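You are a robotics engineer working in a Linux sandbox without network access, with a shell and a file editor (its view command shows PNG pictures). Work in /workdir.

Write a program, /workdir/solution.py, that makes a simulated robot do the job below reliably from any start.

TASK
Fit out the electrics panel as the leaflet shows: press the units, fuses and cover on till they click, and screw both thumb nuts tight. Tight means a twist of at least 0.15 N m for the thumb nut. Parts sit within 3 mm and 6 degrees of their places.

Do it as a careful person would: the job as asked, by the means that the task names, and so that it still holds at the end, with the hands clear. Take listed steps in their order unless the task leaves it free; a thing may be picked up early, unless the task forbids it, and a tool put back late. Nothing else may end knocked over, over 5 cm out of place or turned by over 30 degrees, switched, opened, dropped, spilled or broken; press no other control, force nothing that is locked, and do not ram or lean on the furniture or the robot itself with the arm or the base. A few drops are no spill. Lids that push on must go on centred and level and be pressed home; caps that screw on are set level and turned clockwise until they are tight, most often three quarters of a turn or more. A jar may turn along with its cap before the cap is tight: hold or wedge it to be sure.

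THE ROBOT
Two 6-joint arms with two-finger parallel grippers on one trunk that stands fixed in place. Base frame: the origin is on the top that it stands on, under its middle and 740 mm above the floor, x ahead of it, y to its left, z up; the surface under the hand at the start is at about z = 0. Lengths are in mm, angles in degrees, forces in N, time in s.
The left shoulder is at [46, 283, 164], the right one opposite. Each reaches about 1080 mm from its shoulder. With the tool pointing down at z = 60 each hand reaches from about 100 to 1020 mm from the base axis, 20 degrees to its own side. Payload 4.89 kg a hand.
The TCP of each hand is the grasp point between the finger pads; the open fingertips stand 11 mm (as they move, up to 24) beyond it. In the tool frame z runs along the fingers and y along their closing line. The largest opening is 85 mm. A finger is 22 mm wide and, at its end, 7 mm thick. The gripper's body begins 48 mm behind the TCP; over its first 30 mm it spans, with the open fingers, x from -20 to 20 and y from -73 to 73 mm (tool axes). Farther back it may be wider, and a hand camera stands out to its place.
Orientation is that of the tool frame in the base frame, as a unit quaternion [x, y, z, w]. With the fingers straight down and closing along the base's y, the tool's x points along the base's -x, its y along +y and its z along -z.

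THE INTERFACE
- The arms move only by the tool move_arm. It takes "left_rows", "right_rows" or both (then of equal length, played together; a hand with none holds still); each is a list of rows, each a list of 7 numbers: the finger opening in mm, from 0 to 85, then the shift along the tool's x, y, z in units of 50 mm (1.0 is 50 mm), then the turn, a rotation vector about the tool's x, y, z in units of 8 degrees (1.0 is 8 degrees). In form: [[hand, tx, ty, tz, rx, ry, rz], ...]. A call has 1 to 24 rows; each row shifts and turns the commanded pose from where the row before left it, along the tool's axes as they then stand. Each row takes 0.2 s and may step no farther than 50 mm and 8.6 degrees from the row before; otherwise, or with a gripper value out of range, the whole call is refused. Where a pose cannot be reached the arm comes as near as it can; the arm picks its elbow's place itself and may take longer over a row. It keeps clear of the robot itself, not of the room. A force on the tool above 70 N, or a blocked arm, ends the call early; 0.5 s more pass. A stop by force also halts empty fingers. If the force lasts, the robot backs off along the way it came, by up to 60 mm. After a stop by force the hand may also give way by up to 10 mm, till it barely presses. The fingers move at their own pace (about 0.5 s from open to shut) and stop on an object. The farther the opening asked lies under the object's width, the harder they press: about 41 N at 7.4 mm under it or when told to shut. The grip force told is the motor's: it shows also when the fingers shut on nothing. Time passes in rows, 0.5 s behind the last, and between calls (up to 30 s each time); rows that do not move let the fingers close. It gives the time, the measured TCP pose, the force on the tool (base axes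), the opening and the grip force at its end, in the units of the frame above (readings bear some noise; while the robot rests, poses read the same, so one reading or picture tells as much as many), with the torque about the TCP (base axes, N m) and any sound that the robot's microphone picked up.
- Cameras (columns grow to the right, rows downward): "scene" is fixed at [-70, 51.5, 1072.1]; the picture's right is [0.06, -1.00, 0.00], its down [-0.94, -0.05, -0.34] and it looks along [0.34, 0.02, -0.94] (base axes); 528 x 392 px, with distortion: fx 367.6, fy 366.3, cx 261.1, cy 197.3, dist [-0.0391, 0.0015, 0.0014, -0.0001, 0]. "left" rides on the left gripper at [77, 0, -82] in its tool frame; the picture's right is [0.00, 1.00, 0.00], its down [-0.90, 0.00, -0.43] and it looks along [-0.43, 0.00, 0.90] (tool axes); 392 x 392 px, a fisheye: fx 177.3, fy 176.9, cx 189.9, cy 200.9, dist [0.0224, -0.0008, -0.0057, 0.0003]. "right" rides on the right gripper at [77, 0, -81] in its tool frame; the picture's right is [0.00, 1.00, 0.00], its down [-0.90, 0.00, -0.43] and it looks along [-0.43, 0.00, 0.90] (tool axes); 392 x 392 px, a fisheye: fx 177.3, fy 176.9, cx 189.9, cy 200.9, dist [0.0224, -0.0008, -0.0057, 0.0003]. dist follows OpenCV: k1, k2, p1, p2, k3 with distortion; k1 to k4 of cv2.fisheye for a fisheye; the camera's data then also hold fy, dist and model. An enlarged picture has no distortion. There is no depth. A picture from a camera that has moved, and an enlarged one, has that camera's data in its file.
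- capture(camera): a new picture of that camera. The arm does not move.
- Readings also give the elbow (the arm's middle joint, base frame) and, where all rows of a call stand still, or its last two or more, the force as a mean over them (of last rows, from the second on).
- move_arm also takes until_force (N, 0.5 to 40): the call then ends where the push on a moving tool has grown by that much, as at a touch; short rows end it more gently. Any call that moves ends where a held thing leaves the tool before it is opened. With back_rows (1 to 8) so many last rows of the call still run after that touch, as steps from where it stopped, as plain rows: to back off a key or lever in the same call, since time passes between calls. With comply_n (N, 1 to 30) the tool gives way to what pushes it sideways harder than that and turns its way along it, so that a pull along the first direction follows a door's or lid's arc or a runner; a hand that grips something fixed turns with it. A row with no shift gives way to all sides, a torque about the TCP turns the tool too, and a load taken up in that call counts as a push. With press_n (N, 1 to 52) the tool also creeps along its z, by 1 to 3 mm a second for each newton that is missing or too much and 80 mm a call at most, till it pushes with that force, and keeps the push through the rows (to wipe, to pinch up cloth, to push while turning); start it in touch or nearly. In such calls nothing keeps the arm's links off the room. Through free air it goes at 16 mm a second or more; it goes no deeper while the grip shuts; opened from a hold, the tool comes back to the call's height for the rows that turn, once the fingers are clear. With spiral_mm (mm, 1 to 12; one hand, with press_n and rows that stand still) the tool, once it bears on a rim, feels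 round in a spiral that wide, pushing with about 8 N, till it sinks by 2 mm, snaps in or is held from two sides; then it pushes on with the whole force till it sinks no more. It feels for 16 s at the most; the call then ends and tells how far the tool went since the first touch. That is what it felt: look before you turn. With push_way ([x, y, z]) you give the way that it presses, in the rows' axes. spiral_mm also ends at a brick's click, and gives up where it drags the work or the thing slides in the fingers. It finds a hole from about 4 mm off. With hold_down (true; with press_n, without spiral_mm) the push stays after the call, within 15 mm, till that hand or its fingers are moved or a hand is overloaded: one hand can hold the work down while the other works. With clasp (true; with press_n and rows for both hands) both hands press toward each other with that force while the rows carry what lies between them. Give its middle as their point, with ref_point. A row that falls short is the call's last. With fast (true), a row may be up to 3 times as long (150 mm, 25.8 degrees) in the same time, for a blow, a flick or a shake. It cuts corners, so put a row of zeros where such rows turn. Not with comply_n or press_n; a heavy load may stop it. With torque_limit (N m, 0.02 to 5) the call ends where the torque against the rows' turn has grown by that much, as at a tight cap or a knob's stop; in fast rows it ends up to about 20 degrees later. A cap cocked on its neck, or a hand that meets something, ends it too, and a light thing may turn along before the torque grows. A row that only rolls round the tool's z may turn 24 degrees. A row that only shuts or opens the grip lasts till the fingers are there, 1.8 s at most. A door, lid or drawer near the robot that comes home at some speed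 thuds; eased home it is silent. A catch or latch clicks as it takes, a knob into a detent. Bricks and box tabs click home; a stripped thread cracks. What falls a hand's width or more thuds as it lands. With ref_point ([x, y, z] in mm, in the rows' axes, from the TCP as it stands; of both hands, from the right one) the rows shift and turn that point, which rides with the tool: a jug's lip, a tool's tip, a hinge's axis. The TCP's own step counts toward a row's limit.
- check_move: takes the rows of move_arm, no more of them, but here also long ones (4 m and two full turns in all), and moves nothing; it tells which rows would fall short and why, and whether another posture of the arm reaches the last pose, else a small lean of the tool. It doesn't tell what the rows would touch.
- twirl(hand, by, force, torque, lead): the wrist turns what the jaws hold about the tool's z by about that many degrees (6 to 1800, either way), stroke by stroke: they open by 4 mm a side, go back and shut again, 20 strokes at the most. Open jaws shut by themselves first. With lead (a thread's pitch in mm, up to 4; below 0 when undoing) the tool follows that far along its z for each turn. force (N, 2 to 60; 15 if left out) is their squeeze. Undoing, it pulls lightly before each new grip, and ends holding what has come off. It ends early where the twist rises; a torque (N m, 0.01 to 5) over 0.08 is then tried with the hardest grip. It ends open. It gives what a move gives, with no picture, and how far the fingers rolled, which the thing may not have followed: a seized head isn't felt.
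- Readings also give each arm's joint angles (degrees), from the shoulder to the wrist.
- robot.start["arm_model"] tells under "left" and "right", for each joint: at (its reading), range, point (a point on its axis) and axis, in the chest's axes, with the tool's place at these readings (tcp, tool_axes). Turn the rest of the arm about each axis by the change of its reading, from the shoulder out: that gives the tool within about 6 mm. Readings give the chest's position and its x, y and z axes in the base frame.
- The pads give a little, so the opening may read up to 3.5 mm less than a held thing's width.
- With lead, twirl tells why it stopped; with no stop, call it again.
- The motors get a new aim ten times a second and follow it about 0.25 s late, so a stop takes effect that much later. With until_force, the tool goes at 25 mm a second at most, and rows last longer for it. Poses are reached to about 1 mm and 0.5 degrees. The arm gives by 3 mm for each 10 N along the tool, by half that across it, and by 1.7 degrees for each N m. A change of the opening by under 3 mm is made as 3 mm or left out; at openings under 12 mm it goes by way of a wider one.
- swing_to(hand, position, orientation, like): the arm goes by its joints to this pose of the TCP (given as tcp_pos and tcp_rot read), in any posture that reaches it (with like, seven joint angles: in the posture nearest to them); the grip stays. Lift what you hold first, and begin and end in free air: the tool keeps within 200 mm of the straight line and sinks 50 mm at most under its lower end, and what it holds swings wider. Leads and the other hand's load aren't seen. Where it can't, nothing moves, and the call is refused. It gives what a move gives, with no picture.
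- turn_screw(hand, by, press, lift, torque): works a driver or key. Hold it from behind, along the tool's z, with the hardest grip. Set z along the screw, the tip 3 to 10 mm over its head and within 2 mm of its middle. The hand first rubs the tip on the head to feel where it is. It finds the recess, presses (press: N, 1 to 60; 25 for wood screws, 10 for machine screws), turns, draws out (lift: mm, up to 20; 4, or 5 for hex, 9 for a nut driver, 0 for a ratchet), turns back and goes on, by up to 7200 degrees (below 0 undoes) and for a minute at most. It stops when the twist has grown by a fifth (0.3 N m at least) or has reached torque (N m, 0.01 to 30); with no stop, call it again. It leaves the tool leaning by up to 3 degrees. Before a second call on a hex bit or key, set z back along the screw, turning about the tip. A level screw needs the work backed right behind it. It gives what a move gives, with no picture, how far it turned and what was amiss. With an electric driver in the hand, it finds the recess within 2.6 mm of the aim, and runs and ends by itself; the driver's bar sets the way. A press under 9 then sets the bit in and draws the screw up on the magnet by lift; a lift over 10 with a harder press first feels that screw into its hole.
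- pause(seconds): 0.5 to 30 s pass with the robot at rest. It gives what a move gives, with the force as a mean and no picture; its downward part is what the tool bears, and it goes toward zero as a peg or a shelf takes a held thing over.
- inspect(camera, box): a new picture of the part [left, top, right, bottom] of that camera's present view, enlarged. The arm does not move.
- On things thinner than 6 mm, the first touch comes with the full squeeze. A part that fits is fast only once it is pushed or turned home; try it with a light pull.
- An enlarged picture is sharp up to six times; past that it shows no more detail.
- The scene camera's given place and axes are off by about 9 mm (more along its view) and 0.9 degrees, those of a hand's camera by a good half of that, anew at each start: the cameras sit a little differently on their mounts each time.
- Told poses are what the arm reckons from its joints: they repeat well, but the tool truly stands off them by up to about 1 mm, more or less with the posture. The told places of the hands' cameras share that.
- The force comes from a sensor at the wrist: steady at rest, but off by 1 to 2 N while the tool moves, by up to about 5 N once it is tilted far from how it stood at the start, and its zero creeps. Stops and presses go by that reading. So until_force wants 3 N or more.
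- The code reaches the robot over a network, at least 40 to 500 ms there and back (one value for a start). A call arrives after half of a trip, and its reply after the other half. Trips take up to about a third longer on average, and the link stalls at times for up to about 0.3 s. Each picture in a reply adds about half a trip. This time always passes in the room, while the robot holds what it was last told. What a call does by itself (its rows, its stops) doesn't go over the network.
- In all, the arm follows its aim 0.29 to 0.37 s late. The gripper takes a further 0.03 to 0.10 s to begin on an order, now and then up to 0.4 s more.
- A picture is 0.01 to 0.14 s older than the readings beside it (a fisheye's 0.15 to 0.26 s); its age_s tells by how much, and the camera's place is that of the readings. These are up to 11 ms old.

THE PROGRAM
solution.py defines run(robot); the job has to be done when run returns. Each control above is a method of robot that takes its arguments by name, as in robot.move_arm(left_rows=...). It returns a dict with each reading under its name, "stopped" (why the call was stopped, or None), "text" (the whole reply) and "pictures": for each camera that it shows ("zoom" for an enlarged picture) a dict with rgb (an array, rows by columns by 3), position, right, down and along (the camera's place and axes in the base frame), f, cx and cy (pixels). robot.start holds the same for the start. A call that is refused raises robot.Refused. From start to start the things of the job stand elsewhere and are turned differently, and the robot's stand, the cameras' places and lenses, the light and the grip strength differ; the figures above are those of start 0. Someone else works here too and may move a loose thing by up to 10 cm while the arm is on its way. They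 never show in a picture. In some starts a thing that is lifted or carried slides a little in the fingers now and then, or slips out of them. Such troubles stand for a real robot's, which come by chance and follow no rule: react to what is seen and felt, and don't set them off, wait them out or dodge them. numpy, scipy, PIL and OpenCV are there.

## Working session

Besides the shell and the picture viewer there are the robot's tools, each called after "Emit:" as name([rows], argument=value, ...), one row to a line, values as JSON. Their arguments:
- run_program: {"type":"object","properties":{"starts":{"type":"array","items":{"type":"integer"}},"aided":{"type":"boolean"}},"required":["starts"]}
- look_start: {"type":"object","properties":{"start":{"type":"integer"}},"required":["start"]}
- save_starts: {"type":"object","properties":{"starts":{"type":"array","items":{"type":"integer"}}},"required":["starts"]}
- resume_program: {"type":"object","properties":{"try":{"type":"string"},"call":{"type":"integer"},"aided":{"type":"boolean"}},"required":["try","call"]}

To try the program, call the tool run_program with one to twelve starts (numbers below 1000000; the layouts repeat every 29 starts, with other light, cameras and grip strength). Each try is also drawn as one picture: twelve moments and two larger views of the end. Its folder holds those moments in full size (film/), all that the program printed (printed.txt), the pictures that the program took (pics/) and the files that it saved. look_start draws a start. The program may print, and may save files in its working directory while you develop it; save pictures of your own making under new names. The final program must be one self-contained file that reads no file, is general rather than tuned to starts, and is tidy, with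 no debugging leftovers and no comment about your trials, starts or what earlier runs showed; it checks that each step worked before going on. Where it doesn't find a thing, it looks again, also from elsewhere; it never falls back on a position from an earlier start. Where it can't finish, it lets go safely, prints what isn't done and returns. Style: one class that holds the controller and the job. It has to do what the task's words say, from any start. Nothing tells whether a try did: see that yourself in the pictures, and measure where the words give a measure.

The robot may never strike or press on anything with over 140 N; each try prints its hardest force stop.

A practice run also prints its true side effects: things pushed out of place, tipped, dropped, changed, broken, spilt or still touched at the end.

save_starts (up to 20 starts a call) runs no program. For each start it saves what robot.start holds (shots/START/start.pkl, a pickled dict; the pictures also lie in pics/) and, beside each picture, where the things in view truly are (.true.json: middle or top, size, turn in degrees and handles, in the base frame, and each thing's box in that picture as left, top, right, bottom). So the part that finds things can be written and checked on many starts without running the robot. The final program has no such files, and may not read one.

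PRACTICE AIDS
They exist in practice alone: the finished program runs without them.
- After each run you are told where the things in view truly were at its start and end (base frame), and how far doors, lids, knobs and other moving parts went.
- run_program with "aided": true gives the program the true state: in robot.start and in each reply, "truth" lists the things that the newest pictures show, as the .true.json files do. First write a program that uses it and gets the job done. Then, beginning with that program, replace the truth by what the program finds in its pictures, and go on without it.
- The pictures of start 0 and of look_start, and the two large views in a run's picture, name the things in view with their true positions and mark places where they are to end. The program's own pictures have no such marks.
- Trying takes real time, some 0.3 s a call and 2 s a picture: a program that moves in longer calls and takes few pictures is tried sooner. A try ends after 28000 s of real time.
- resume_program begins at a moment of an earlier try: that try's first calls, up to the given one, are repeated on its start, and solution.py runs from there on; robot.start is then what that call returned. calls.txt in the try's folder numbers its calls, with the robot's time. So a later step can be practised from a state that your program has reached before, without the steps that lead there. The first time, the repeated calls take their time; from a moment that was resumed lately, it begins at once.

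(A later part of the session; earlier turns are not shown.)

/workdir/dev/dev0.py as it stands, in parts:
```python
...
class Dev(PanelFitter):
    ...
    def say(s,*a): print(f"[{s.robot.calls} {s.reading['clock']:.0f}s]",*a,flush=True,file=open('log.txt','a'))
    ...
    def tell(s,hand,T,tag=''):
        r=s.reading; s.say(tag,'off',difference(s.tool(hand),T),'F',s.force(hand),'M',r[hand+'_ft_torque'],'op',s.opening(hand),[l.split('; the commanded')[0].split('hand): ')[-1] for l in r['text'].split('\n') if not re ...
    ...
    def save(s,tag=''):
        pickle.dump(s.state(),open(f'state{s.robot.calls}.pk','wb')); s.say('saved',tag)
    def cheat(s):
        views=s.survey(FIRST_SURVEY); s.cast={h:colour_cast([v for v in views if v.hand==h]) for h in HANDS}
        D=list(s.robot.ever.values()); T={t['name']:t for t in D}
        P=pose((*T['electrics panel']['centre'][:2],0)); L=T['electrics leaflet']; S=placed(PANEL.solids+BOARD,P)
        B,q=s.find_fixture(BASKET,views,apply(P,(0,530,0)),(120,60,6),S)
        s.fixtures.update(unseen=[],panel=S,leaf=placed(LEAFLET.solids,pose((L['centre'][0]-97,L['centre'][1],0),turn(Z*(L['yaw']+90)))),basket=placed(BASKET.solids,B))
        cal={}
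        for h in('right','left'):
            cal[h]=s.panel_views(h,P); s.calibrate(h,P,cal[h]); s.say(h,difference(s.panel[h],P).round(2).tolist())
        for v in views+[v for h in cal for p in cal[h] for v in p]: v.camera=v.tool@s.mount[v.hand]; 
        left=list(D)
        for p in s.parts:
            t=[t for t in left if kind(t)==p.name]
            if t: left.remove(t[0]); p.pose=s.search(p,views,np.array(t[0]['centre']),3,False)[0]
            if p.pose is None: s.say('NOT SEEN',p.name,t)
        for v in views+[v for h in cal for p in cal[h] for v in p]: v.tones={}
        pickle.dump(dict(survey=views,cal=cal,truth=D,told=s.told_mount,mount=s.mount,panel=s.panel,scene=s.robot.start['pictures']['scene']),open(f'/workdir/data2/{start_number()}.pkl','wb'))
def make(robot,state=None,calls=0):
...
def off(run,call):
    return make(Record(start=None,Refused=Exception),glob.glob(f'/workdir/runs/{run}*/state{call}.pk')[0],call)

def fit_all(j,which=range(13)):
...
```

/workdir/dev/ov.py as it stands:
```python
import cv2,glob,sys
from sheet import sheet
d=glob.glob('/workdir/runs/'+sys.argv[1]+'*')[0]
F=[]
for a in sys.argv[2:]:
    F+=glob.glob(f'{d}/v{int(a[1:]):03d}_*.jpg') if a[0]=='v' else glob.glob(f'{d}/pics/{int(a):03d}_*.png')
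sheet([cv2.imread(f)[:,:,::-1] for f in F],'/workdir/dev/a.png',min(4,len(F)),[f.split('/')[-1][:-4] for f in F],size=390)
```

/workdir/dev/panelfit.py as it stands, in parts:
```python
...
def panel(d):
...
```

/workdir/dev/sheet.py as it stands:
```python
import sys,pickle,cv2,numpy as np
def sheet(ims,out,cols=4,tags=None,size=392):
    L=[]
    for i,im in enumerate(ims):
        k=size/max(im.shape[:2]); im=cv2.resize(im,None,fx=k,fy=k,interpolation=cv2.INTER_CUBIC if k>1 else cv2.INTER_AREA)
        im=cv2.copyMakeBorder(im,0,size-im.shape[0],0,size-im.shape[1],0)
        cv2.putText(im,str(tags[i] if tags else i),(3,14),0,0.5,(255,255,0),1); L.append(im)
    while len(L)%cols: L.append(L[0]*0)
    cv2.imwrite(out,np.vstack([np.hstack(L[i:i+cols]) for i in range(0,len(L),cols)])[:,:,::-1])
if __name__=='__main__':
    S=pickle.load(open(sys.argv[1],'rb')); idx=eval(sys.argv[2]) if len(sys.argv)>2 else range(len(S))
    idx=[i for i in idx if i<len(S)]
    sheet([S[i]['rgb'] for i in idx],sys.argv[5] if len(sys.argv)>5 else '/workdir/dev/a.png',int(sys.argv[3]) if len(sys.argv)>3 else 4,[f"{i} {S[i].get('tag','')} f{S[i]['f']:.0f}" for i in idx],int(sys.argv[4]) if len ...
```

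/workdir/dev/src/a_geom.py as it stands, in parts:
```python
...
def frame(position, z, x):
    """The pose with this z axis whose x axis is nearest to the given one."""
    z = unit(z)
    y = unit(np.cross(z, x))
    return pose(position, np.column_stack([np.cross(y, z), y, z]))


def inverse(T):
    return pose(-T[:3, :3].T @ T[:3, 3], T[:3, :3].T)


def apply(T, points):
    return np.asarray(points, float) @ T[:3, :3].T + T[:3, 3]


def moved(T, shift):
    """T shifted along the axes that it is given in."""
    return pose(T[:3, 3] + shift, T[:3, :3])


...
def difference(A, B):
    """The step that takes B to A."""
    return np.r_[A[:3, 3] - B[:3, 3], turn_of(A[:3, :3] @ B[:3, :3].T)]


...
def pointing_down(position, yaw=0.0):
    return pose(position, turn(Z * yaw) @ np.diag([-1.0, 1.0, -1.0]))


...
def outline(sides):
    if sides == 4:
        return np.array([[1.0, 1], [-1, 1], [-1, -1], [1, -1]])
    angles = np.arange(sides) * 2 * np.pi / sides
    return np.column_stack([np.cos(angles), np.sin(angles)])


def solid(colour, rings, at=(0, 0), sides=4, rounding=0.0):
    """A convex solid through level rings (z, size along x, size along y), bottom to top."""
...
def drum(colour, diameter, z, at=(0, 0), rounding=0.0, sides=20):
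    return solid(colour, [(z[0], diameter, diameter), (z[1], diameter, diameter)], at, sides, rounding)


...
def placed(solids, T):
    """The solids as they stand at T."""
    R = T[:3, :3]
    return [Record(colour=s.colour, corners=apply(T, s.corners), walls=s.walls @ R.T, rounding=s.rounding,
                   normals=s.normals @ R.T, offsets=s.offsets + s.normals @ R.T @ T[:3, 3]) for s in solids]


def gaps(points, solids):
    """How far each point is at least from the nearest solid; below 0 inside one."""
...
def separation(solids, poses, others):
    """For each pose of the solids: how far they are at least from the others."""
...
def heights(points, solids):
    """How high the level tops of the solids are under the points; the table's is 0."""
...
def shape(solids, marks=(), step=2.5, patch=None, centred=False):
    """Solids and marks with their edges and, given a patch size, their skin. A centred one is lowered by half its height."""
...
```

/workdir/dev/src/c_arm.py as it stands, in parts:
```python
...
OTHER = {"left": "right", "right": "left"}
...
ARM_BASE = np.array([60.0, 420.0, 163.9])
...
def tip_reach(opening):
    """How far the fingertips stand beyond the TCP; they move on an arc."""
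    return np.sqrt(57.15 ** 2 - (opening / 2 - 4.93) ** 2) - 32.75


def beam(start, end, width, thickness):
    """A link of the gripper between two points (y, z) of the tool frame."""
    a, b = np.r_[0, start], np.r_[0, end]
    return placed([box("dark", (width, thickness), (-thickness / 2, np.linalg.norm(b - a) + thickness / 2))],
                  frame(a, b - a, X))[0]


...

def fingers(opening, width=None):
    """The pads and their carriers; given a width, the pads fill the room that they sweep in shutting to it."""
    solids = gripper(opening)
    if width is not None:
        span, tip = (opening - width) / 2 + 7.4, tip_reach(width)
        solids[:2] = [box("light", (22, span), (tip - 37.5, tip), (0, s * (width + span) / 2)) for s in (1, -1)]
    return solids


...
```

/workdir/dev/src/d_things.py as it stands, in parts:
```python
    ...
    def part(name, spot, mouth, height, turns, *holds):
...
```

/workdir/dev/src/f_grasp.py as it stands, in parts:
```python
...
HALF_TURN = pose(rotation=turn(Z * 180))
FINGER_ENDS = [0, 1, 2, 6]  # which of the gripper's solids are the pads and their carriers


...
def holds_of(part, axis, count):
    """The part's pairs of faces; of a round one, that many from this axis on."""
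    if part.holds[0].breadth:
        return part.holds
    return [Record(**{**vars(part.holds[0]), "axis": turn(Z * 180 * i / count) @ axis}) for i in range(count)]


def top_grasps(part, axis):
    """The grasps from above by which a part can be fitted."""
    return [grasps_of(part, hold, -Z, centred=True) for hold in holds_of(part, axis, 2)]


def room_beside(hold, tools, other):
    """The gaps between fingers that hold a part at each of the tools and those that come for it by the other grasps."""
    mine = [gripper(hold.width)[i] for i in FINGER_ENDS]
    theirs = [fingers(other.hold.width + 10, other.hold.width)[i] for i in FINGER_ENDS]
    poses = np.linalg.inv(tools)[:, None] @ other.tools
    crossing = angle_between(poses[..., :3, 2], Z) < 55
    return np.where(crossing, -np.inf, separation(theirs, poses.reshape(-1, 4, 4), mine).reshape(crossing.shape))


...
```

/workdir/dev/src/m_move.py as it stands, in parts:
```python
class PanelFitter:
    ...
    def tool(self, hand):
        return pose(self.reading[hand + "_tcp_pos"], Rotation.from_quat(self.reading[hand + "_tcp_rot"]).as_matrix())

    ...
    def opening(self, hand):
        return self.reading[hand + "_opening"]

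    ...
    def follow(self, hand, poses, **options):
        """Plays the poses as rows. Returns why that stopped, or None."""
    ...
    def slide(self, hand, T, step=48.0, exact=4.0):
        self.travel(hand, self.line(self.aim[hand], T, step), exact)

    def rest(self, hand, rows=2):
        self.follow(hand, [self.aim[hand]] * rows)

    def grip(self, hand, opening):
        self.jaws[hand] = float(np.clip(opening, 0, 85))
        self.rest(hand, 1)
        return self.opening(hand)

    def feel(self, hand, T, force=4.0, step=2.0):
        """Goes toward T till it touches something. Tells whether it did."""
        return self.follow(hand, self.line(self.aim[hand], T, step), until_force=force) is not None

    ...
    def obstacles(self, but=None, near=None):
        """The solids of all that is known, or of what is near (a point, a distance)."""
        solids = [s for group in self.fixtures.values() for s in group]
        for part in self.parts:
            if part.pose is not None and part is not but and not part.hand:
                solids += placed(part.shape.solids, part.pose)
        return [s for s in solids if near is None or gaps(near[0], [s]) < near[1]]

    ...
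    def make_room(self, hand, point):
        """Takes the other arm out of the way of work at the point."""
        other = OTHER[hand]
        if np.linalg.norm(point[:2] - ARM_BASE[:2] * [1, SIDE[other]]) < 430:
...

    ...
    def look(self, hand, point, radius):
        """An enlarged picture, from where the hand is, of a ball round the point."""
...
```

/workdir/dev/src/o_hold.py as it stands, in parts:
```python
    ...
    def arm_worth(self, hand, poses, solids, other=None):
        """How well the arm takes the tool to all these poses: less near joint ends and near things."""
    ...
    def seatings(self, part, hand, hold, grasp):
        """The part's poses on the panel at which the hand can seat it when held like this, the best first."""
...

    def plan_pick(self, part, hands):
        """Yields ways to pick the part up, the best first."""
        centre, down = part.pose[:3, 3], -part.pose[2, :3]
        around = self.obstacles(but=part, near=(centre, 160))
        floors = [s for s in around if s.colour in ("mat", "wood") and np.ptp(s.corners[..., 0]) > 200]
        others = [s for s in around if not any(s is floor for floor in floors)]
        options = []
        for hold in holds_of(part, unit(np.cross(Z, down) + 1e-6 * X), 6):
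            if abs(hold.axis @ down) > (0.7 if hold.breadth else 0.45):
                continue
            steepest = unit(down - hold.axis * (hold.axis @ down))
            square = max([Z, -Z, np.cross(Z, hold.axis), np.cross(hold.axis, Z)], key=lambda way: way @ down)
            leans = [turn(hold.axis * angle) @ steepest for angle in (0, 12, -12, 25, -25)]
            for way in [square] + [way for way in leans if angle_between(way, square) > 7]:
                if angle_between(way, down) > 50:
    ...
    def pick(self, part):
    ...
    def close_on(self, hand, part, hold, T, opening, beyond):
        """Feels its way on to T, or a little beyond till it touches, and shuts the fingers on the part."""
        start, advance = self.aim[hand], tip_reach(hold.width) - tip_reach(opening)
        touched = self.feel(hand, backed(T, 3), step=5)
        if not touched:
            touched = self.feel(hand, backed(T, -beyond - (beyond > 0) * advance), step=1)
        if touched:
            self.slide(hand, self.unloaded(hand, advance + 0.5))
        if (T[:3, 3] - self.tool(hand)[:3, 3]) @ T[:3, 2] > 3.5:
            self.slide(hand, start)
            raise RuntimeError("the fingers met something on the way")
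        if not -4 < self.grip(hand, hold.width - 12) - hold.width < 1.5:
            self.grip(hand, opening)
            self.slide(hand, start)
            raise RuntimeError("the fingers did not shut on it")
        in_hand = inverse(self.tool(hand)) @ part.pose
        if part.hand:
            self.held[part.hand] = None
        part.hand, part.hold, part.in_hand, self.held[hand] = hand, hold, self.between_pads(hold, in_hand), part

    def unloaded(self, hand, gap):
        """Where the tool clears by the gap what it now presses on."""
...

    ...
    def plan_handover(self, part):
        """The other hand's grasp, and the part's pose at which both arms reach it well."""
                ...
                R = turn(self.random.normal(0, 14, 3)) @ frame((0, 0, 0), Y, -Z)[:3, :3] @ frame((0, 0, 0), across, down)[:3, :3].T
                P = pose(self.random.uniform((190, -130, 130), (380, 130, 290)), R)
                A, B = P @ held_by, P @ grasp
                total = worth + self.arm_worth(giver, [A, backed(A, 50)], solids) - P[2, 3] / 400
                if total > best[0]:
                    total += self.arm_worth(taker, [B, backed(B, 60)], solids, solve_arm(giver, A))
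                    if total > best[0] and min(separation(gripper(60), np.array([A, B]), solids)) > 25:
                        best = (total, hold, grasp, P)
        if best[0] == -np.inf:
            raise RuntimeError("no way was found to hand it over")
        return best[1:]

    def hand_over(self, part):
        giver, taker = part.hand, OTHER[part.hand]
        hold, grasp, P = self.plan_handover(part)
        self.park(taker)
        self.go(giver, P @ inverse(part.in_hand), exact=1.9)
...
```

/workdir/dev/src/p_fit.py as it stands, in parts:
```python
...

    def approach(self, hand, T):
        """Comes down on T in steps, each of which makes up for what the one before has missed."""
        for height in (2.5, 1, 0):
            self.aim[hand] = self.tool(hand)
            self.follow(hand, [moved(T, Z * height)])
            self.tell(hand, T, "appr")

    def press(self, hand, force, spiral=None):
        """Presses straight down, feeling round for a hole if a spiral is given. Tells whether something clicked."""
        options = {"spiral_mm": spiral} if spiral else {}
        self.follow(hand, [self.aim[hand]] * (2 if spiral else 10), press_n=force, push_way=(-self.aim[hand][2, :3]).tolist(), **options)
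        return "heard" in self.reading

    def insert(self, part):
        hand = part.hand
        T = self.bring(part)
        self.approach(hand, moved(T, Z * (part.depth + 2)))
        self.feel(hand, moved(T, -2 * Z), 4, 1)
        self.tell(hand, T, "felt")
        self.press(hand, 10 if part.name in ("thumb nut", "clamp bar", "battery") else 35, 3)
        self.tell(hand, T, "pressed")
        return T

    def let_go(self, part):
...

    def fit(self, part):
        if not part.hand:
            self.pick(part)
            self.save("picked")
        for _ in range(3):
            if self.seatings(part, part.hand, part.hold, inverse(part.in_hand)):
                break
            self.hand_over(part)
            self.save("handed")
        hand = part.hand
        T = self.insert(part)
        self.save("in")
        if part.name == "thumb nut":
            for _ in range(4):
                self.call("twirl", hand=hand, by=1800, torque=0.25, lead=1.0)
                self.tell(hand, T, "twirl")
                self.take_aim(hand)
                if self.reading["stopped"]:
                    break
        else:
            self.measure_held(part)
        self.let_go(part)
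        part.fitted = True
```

```bash
cd /workdir/runs/017_start1; grep -m1 felt log.txt | cut -c100-; cd /workdir/dev; python - <<'E'
s=open('src/c_arm.py').read()
a=s.index("def beam("); b=s.index("def fingers(")
s=s[:a]+'''def beam(start, end, width, thickness, pieces):
    """A link of the gripper between two points (y, z) of the tool frame, in pieces for closer tests."""
    a, b = np.r_[0, start], np.r_[0, end]
    cuts = np.linspace(-thickness / 2, np.linalg.norm(b - a) + thickness / 2, pieces + 1)
    return placed([box("dark", (width, thickness), z) for z in zip(cuts, cuts[1:])], frame(a, b - a, X))


def gripper(opening):
    """The solids of a hand in its tool frame: two pads, their carriers, the links, and four for body and camera."""
    inner, tip = opening / 2, tip_reach(opening)
    pivot = np.array([inner + 7.5, tip - 44.5])
    swing = np.radians(46) * (1 - opening / 85)
    knuckle = np.array([30.6 + 32 * np.cos(swing - 0.13), -84 + 32 * np.sin(swing - 0.13)])
    solids = [box("light", (22, 7.4), (tip - 37.5, tip), (0, s * (inner + 3.7))) for s in (1, -1)]
    solids += [box("dark", (16, 8), (tip - 40, tip - 7), (0, s * (inner + 10.5))) for s in (1, -1)]
    for s in (1, -1):
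        heel = (pivot + [18, -6.5]) * [s, 1]
        solids += (beam(pivot * [s, 1], heel, 28, 12, 1) + beam((13.2 * s, -78), pivot * [s, 1], 39, 12, 2)
                   + beam(heel, knuckle * [s, 1], 28, 13, 3))
    return solids + [solid("dark", [(-100, 75, 85), (-63, 36, 62)]), drum("dark", 84, (-200, -100), sides=12),
                     box("dark", (18, 35), (-128, -82), (-45, 0)), box("dark", (66, 30), (-122, -80), (68, 0))]


'''+s[b:]
s=s.replace('''    """The pads and their carriers; given a width, the pads fill the room that they sweep in shutting to it."""
    solids = gripper(opening)
    if width is not None:
        span, tip = (opening - width) / 2 + 7.4, tip_reach(width)
        solids[:2] = [box("light", (22, span), (tip - 37.5, tip), (0, s * (width + span) / 2)) for s in (1, -1)]
    return solids''','''    """The solids of a hand whose pads fill the room that they sweep in shutting to the width."""
    span, tip = (opening - width) / 2 + 7.4, tip_reach(width)
    return [box("light", (22, span), (tip - 37.5, tip), (0, s * (width + span) / 2)) for s in (1, -1)] + gripper(opening)[2:]''').replace("def fingers(opening, width=None)","def fingers(opening, width)")
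open('src/c_arm.py','w').write(s)
s=open('src/f_grasp.py').read()
s=s.replace("FINGER_ENDS = [0, 1, 2, 6]  # which of the gripper's solids are the pads and their carriers\n","")
s=s.replace("""    mine = [gripper(hold.width)[i] for i in FINGER_ENDS]
    theirs = [fingers(other.hold.width + 10, other.hold.width)[i] for i in FINGER_ENDS]
""","""    mine, theirs = gripper(hold.width)[:4], fingers(other.hold.width + 10, other.hold.width)[:4]
""")
open('src/f_grasp.py','w').write(s)
s=open('src/p_fit.py').read()
a=s.index("    def approach("); b=s.index("    def press(")
s=s[:a]+'''    def align(self, part, goal):
        """Shifts the hand till the underside of the held part is just where it is at the goal."""
        hand, foot = part.hand, -Z * part.shape.size[2] / 2
        for attempt in range(6):
            miss = apply(goal, foot) - apply(self.tool(hand) @ part.in_hand, foot)
            self.say("miss", miss)
            if np.linalg.norm(miss * [1, 1, 0.3]) < 0.3 + 0.07 * attempt:
                return
            self.follow(hand, [moved(self.aim[hand], miss * (0.8 if attempt else 1))])

'''+s[b:]
s=s.replace('''        self.approach(hand, moved(T, Z * (part.depth + 2)))
        self.feel(hand, moved(T, -2 * Z), 4, 1)''','''        self.slide(hand, moved(T, Z * (part.depth + 2.5)))
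        self.align(part, moved(T @ part.in_hand, Z * (part.depth + 2.5)))
        self.feel(hand, moved(self.aim[hand], -Z * (part.depth + 4.5)), 4, 1)''')
s=s.replace('''        if not part.hand:
            self.pick(part)
            self.save("picked")
        for _ in range(3):
            if self.seatings(part, part.hand, part.hold, inverse(part.in_hand)):
                break
            self.hand_over(part)
            self.save("handed")
''','''        for _ in range(6):
            if not part.hand:
                self.pick(part)
                self.save("picked")
            if self.seatings(part, part.hand, part.hold, inverse(part.in_hand)):
                break
            plan = self.plan_handover(part)
            if plan:
                self.hand_over(part, *plan)
            else:
                self.put_down(part)
            self.save("handed" if plan else "put")
''')
s=s.replace('''    def fit(self, part):''','''    def put_down(self, part):
        """Lays the held part on a free spot, where it can be taken afresh."""
        hand, grasp, solids = part.hand, inverse(part.in_hand), self.obstacles()
        faces = [Z, -Z, *(way for hold in holds_of(part, part.hold.axis, 2) for way in (hold.axis, -hold.axis))]
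        under = max(faces, key=lambda way: way @ grasp[:3, 2])
        level = frame((0, 0, 0), under, np.roll(under, 1) + 0.1)
        floors, others = self.floors(solids)
        best = (-np.inf, None)
        for _ in range(400):
            place = apply(self.panel[hand], self.random.uniform((-230, -330, 0), (130, 330, 0)))
            ring = heights(place + np.c_[outline(8) * (part.radius + 22), np.zeros(8)], floors)
            worth = min(gaps(place + Z * (ring[0] + 5), others) - part.radius, 70) / 30 - np.ptp(ring)
            worth += min(np.linalg.norm(place[:2] - ARM_BASE[:2] * [[1, 1], [1, -1]], axis=1).min(), 330) / 100
            if worth > best[0]:
                P = pointing_down(place, self.random.uniform(0, 360)) @ inverse(level)
                P = moved(P, Z * (ring[0] - apply(P, part.shape.hull)[:, 2].min()))
                worth += self.arm_worth(hand, [P @ grasp, moved(P @ grasp, 60 * Z)], solids)
                if worth > best[0] and separation(gripper(part.hold.width + 10), (P @ grasp)[None], others)[0] > 8:
                    best = (worth, P @ grasp)
        if best[1] is None:
            raise RuntimeError("there is no room to put it down")
        T = best[1]
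        self.make_room(hand, T[:3, 3])
        self.go(hand, moved(T, 45 * Z))
        self.slide(hand, moved(T, 8 * Z), step=15)
        self.feel(hand, moved(T, -3 * Z), 4, 1.5)
        self.let_go(part)

    def fit(self, part):''')
open('src/p_fit.py','w').write(s)
s=open('src/o_hold.py').read()
s=s.replace('''        floors = [s for s in around if s.colour in ("mat", "wood") and np.ptp(s.corners[..., 0]) > 200]
        others = [s for s in around if not any(s is floor for floor in floors)]
''','''        floors, others = self.floors(around)
''')
s=s.replace('''    def plan_pick(''','''    def floors(self, solids):
        """The mat and the board, and the other solids."""
        flat = [s.colour in ("mat", "wood") and np.ptp(s.corners[..., 0]) > 200 for s in solids]
        return list(itertools.compress(solids, flat)), list(itertools.compress(solids, np.logical_not(flat)))

    def plan_pick(''')
s=s.replace('''        if best[0] == -np.inf:
            raise RuntimeError("no way was found to hand it over")
        return best[1:]

    def hand_over(self, part):
        giver, taker = part.hand, OTHER[part.hand]
        hold, grasp, P = self.plan_handover(part)
''','''        return best[1:]

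    def hand_over(self, part, hold, grasp, P):
        giver, taker = part.hand, OTHER[part.hand]
''')
s=s.replace('''        if touched:
            self.slide(hand, self.unloaded(hand, advance + 0.5))''','''        self.tell(hand, T, "close_on")
        if touched:
            self.slide(hand, self.unloaded(hand, advance + 0.5))''')
open('src/o_hold.py','w').write(s)
E
cat > /workdir/solution.py <<'E'
import sys; sys.path.insert(0,'/workdir/dev')
from dev0 import *
def run(robot):
    j=make(robot,'/workdir/runs/017_start1/state247.pk',247)
    fit_all(j)
E
```

```text
topped in row 5 (right hand): the force on the tool changed by as much as was asked; the commanded pose now lies on the row's line, as far along as the tool got"]
```

Emit:
resume_program(try="017_start1", call=247, aided=true)

```text
start 1: the program ran to its end; ended at 486 s after 36 calls; force stops 0; side effects: el fuse red is still touched; picture: runs/019_start1/film.png
truly, at the start (base frame, mm): bike battery middle [476.0, 347.0, 58.0], turned -16.0 degrees; battery clamp bar middle [348.0, 317.0, 26.0], turned -90.0 degrees; thumb nut middle [174.0, 57.0, 7.0], turned 81.0 degrees; thumb nut middle [234.0, 170.0, 19.0], turned -23.0 degrees; red blade fuse middle [276.0, 411.0, 15.0], turned 130.0 degrees; blue blade fuse middle [174.0, 229.0, 3.0], turned -9.0 degrees; yellow blade fuse middle [226.0, 130.0, 15.0], turned -115.0 degrees; green blade fuse middle [136.0, 317.0, 3.0], turned 159.0 degrees; fuse cover middle [203.0, -144.0, 25.0], turned -9.0 degrees; ignition unit middle [398.0, -176.0, 38.0], turned -81.0 degrees; finned regulator middle [494.0, -256.0, 25.0], turned 171.0 degrees; starter relay middle [332.0, -212.0, 26.0], turned 151.0 degrees; flasher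 can middle [328.0, -307.0, 27.0], turned 39.0 degrees; electrics leaflet middle [627.0, 58.0, 133.0], turned -91.0 degrees; electrics panel middle [363.0, 55.0, 76.0], turned -90.0 degrees; electrics board middle [343.0, 55.0, 11.0], turned -90.0 degrees
truly, at the end (base frame, mm): bike battery middle [476.0, 347.0, 58.0], turned -16.0 degrees; battery clamp bar middle [348.0, 317.0, 26.0], turned -90.0 degrees; thumb nut middle [174.0, 57.0, 7.0], turned 81.0 degrees; thumb nut middle [234.0, 170.0, 19.0], turned -23.0 degrees; red blade fuse middle [326.0, 126.0, 140.0], turned -89.0 degrees; blue blade fuse middle [174.0, 229.0, 3.0], turned -9.0 degrees; yellow blade fuse middle [226.0, 130.0, 15.0], turned -115.0 degrees; green blade fuse middle [136.0, 317.0, 3.0], turned 159.0 degrees; fuse cover middle [203.0, -144.0, 25.0], turned -9.0 degrees; ignition unit middle [421.0, -30.0, 61.0], turned 90.0 degrees; finned regulator middle [367.0, -30.0, 57.0], turned 90.0 degrees; starter relay middle [311.0, 15.0, 54.0], turned 90.0 degrees; flasher can middle [311.0, -50.0, 57.0], turned -90.0 degrees; electrics panel middle [363.0, 55.0, 76.0], turned -90.0 degrees; electrics board middle [343.0, 55.0, 11.0], turned -90.0 degrees; electrics leaflet middle [627.0, 58.0, 133.0], turned -91.0 degrees
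FAILED red fuse the fingers did not shut on it
```

```bash
cd /workdir/runs/019_start1; grep -v "miss" log.txt | cut -c1-200
```

```text
[247 417s] ----- red fuse
[263 449s] close_on off [-0.1  0.8 -1.7 -0.1  0.   0.1] F [1.  0.6 0.4] M [-0.06, 0.14, 0.04] op 32.8 ['the force on the tool changed by as much as was asked']
[269 454s] held red fuse right b0.72 [ 0.4 -1.  -0.3] [-0.  -0.9  0.1] err [ 0.5 -0.5 -1. ] tilt 86.5/87 v1
[269 454s] saved picked
[274 469s] held red fuse right b0.73 [-0. -0.  0.] [ 0.   0.3 -0.1] err [ 0.5 -0.2  0. ] tilt 32.7/33 v2
[277 473s] taker red fuse left b0.49 [0.6 0.4 0.5] [ 0.  -0.1  0. ] err [0.5 0.6 0.3] tilt 32.6/33 v3
[280 478s] close_on off [-0.7 -2.1 -2.2 -0.3  0.3 -0.1] F [ 0.5  1.6 -0.4] M [-0.23, 0.13, -0.04] op 31.3 []
[283 486s] FAILED Traceback (most recent call last):
  File "/workdir/dev/dev0.py", line 64, in fit_all
    try: j.fit(p); j.save('fitted')
         ~~~~~^^^
  File "<sol>", line 1578, in fit
    self.hand_over(part, *plan)
    ~~~~~~~~~~~~~~^^^^^^^^^^^^^
  File "<sol>", line 1474, in hand_over
    self.close_on(taker, part, hold, T, opening, 2.5 if part.name.endswith("fuse") else 0.0)
    ~~~~~~~~~~~~~^^^^^^^^^^^^^^^^^^^^^^^^^^^^^^^^^^^^^^^^^^^^^^^^^^^^^^^^^^^^^^^^^^^^^^^^^^^
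  File "<sol>", line 1392, in close_on
    raise RuntimeError("the fingers did not shut on it")
RuntimeError: the fingers did not shut on it

[283 486s] saved failed
```

```bash
cd /workdir/dev; python ov.py 019 v1 v2 v3; tail -8 ../runs/019_start1/calls.txt; python - <<'E'
from dev0 import *
j=off('019',269); p=j.parts[4]
print(inverse(p.in_hand).round(2))
held_by=inverse(p.in_hand)
for g in top_grasps(p,p.hold.axis):
    gap=room_beside(p.hold,held_by[None],g)[0]
    print(g.hold.width,(g.tools[:,2,3]-tip_reach(g.hold.width)),g.worth,gap)
E
```

```text
276 473.3 s move_arm
277 473.4 s inspect
278 474.6 s move_arm
279 475.7 s move_arm
280 477.8 s move_arm
281 483.4 s move_arm
282 484.9 s move_arm
283 485.8 s move_arm
[[  0.   -1.    0.   -1. ]
 [ -0.3   0.    1.  -24.2]
 [ -1.   -0.   -0.3  -2.8]
 [  0.    0.    0.    1. ]]
6 [ 6.3  5.7  5.   4.2  3.3  2.2  0.9 -0.7 -2.6 -4.8 -7.5] [-1.  -0.9 -0.8 -0.7 -0.6 -0.5 -0.5 -0.4 -0.3 -0.3 -0.3] [ 0.1 -0.5 -1.1 -1.9 -2.5 -2.5 -2.5 -2.5 -2.5 -2.5 -2.5]
19 [ 6.3  5.7  5.   4.2  3.3  2.2  0.9 -0.7 -2.6 -4.8 -7.5] [-1.7 -1.5 -1.5 -1.4 -1.3 -1.2 -1.2 -1.1 -1.  -1.  -1. ] [ 1.2  0.7  0.  -0.7 -1.6 -2.7 -4.  -5.5 -7.3 -8.4 -8.4]
```

View /workdir/dev/a.png

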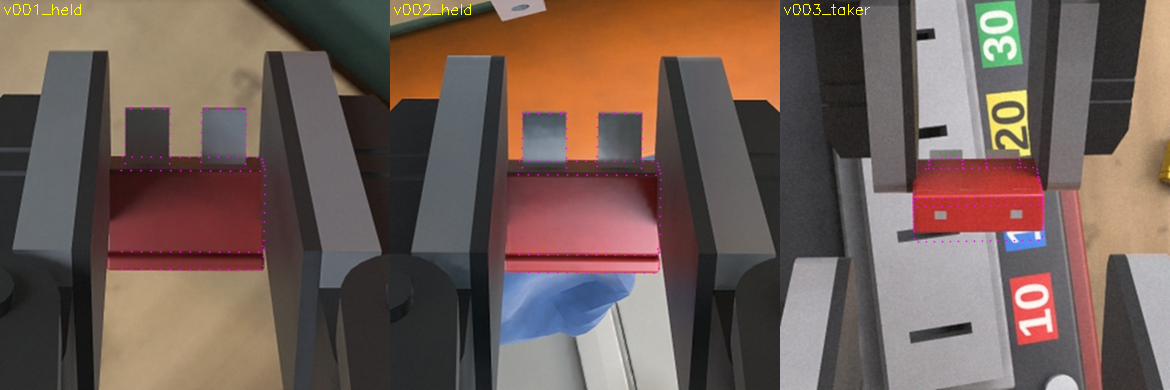

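```bash
cd /workdir/dev; python - <<'E'
s=open('dev0.py').read()
s=s.replace('''        cal={}
''','''        cal={}; pads={}
''').replace('''s.say(h,difference(s.panel[h],P).round(2).tolist())
''','''s.say(h,difference(s.panel[h],P).round(2).tolist())
            pads[h]=[]
            for o in(45,20):
                s.grip(h,o); s.rest(h); v=s.look(h,apply(s.tool(h),(0,0,4)),42); v.opening=s.opening(h); pads[h].append(v)
''').replace("cal=cal,","cal=cal,pads=pads,")
open('dev0.py','w').write(s)
E
cat > /workdir/solution.py <<'E'
import sys; sys.path.insert(0,'/workdir/dev')
from dev0 import *
def run(robot):
    j=make(robot); j.cheat(); j.save('cal')
E
```

```text
(no output)
```

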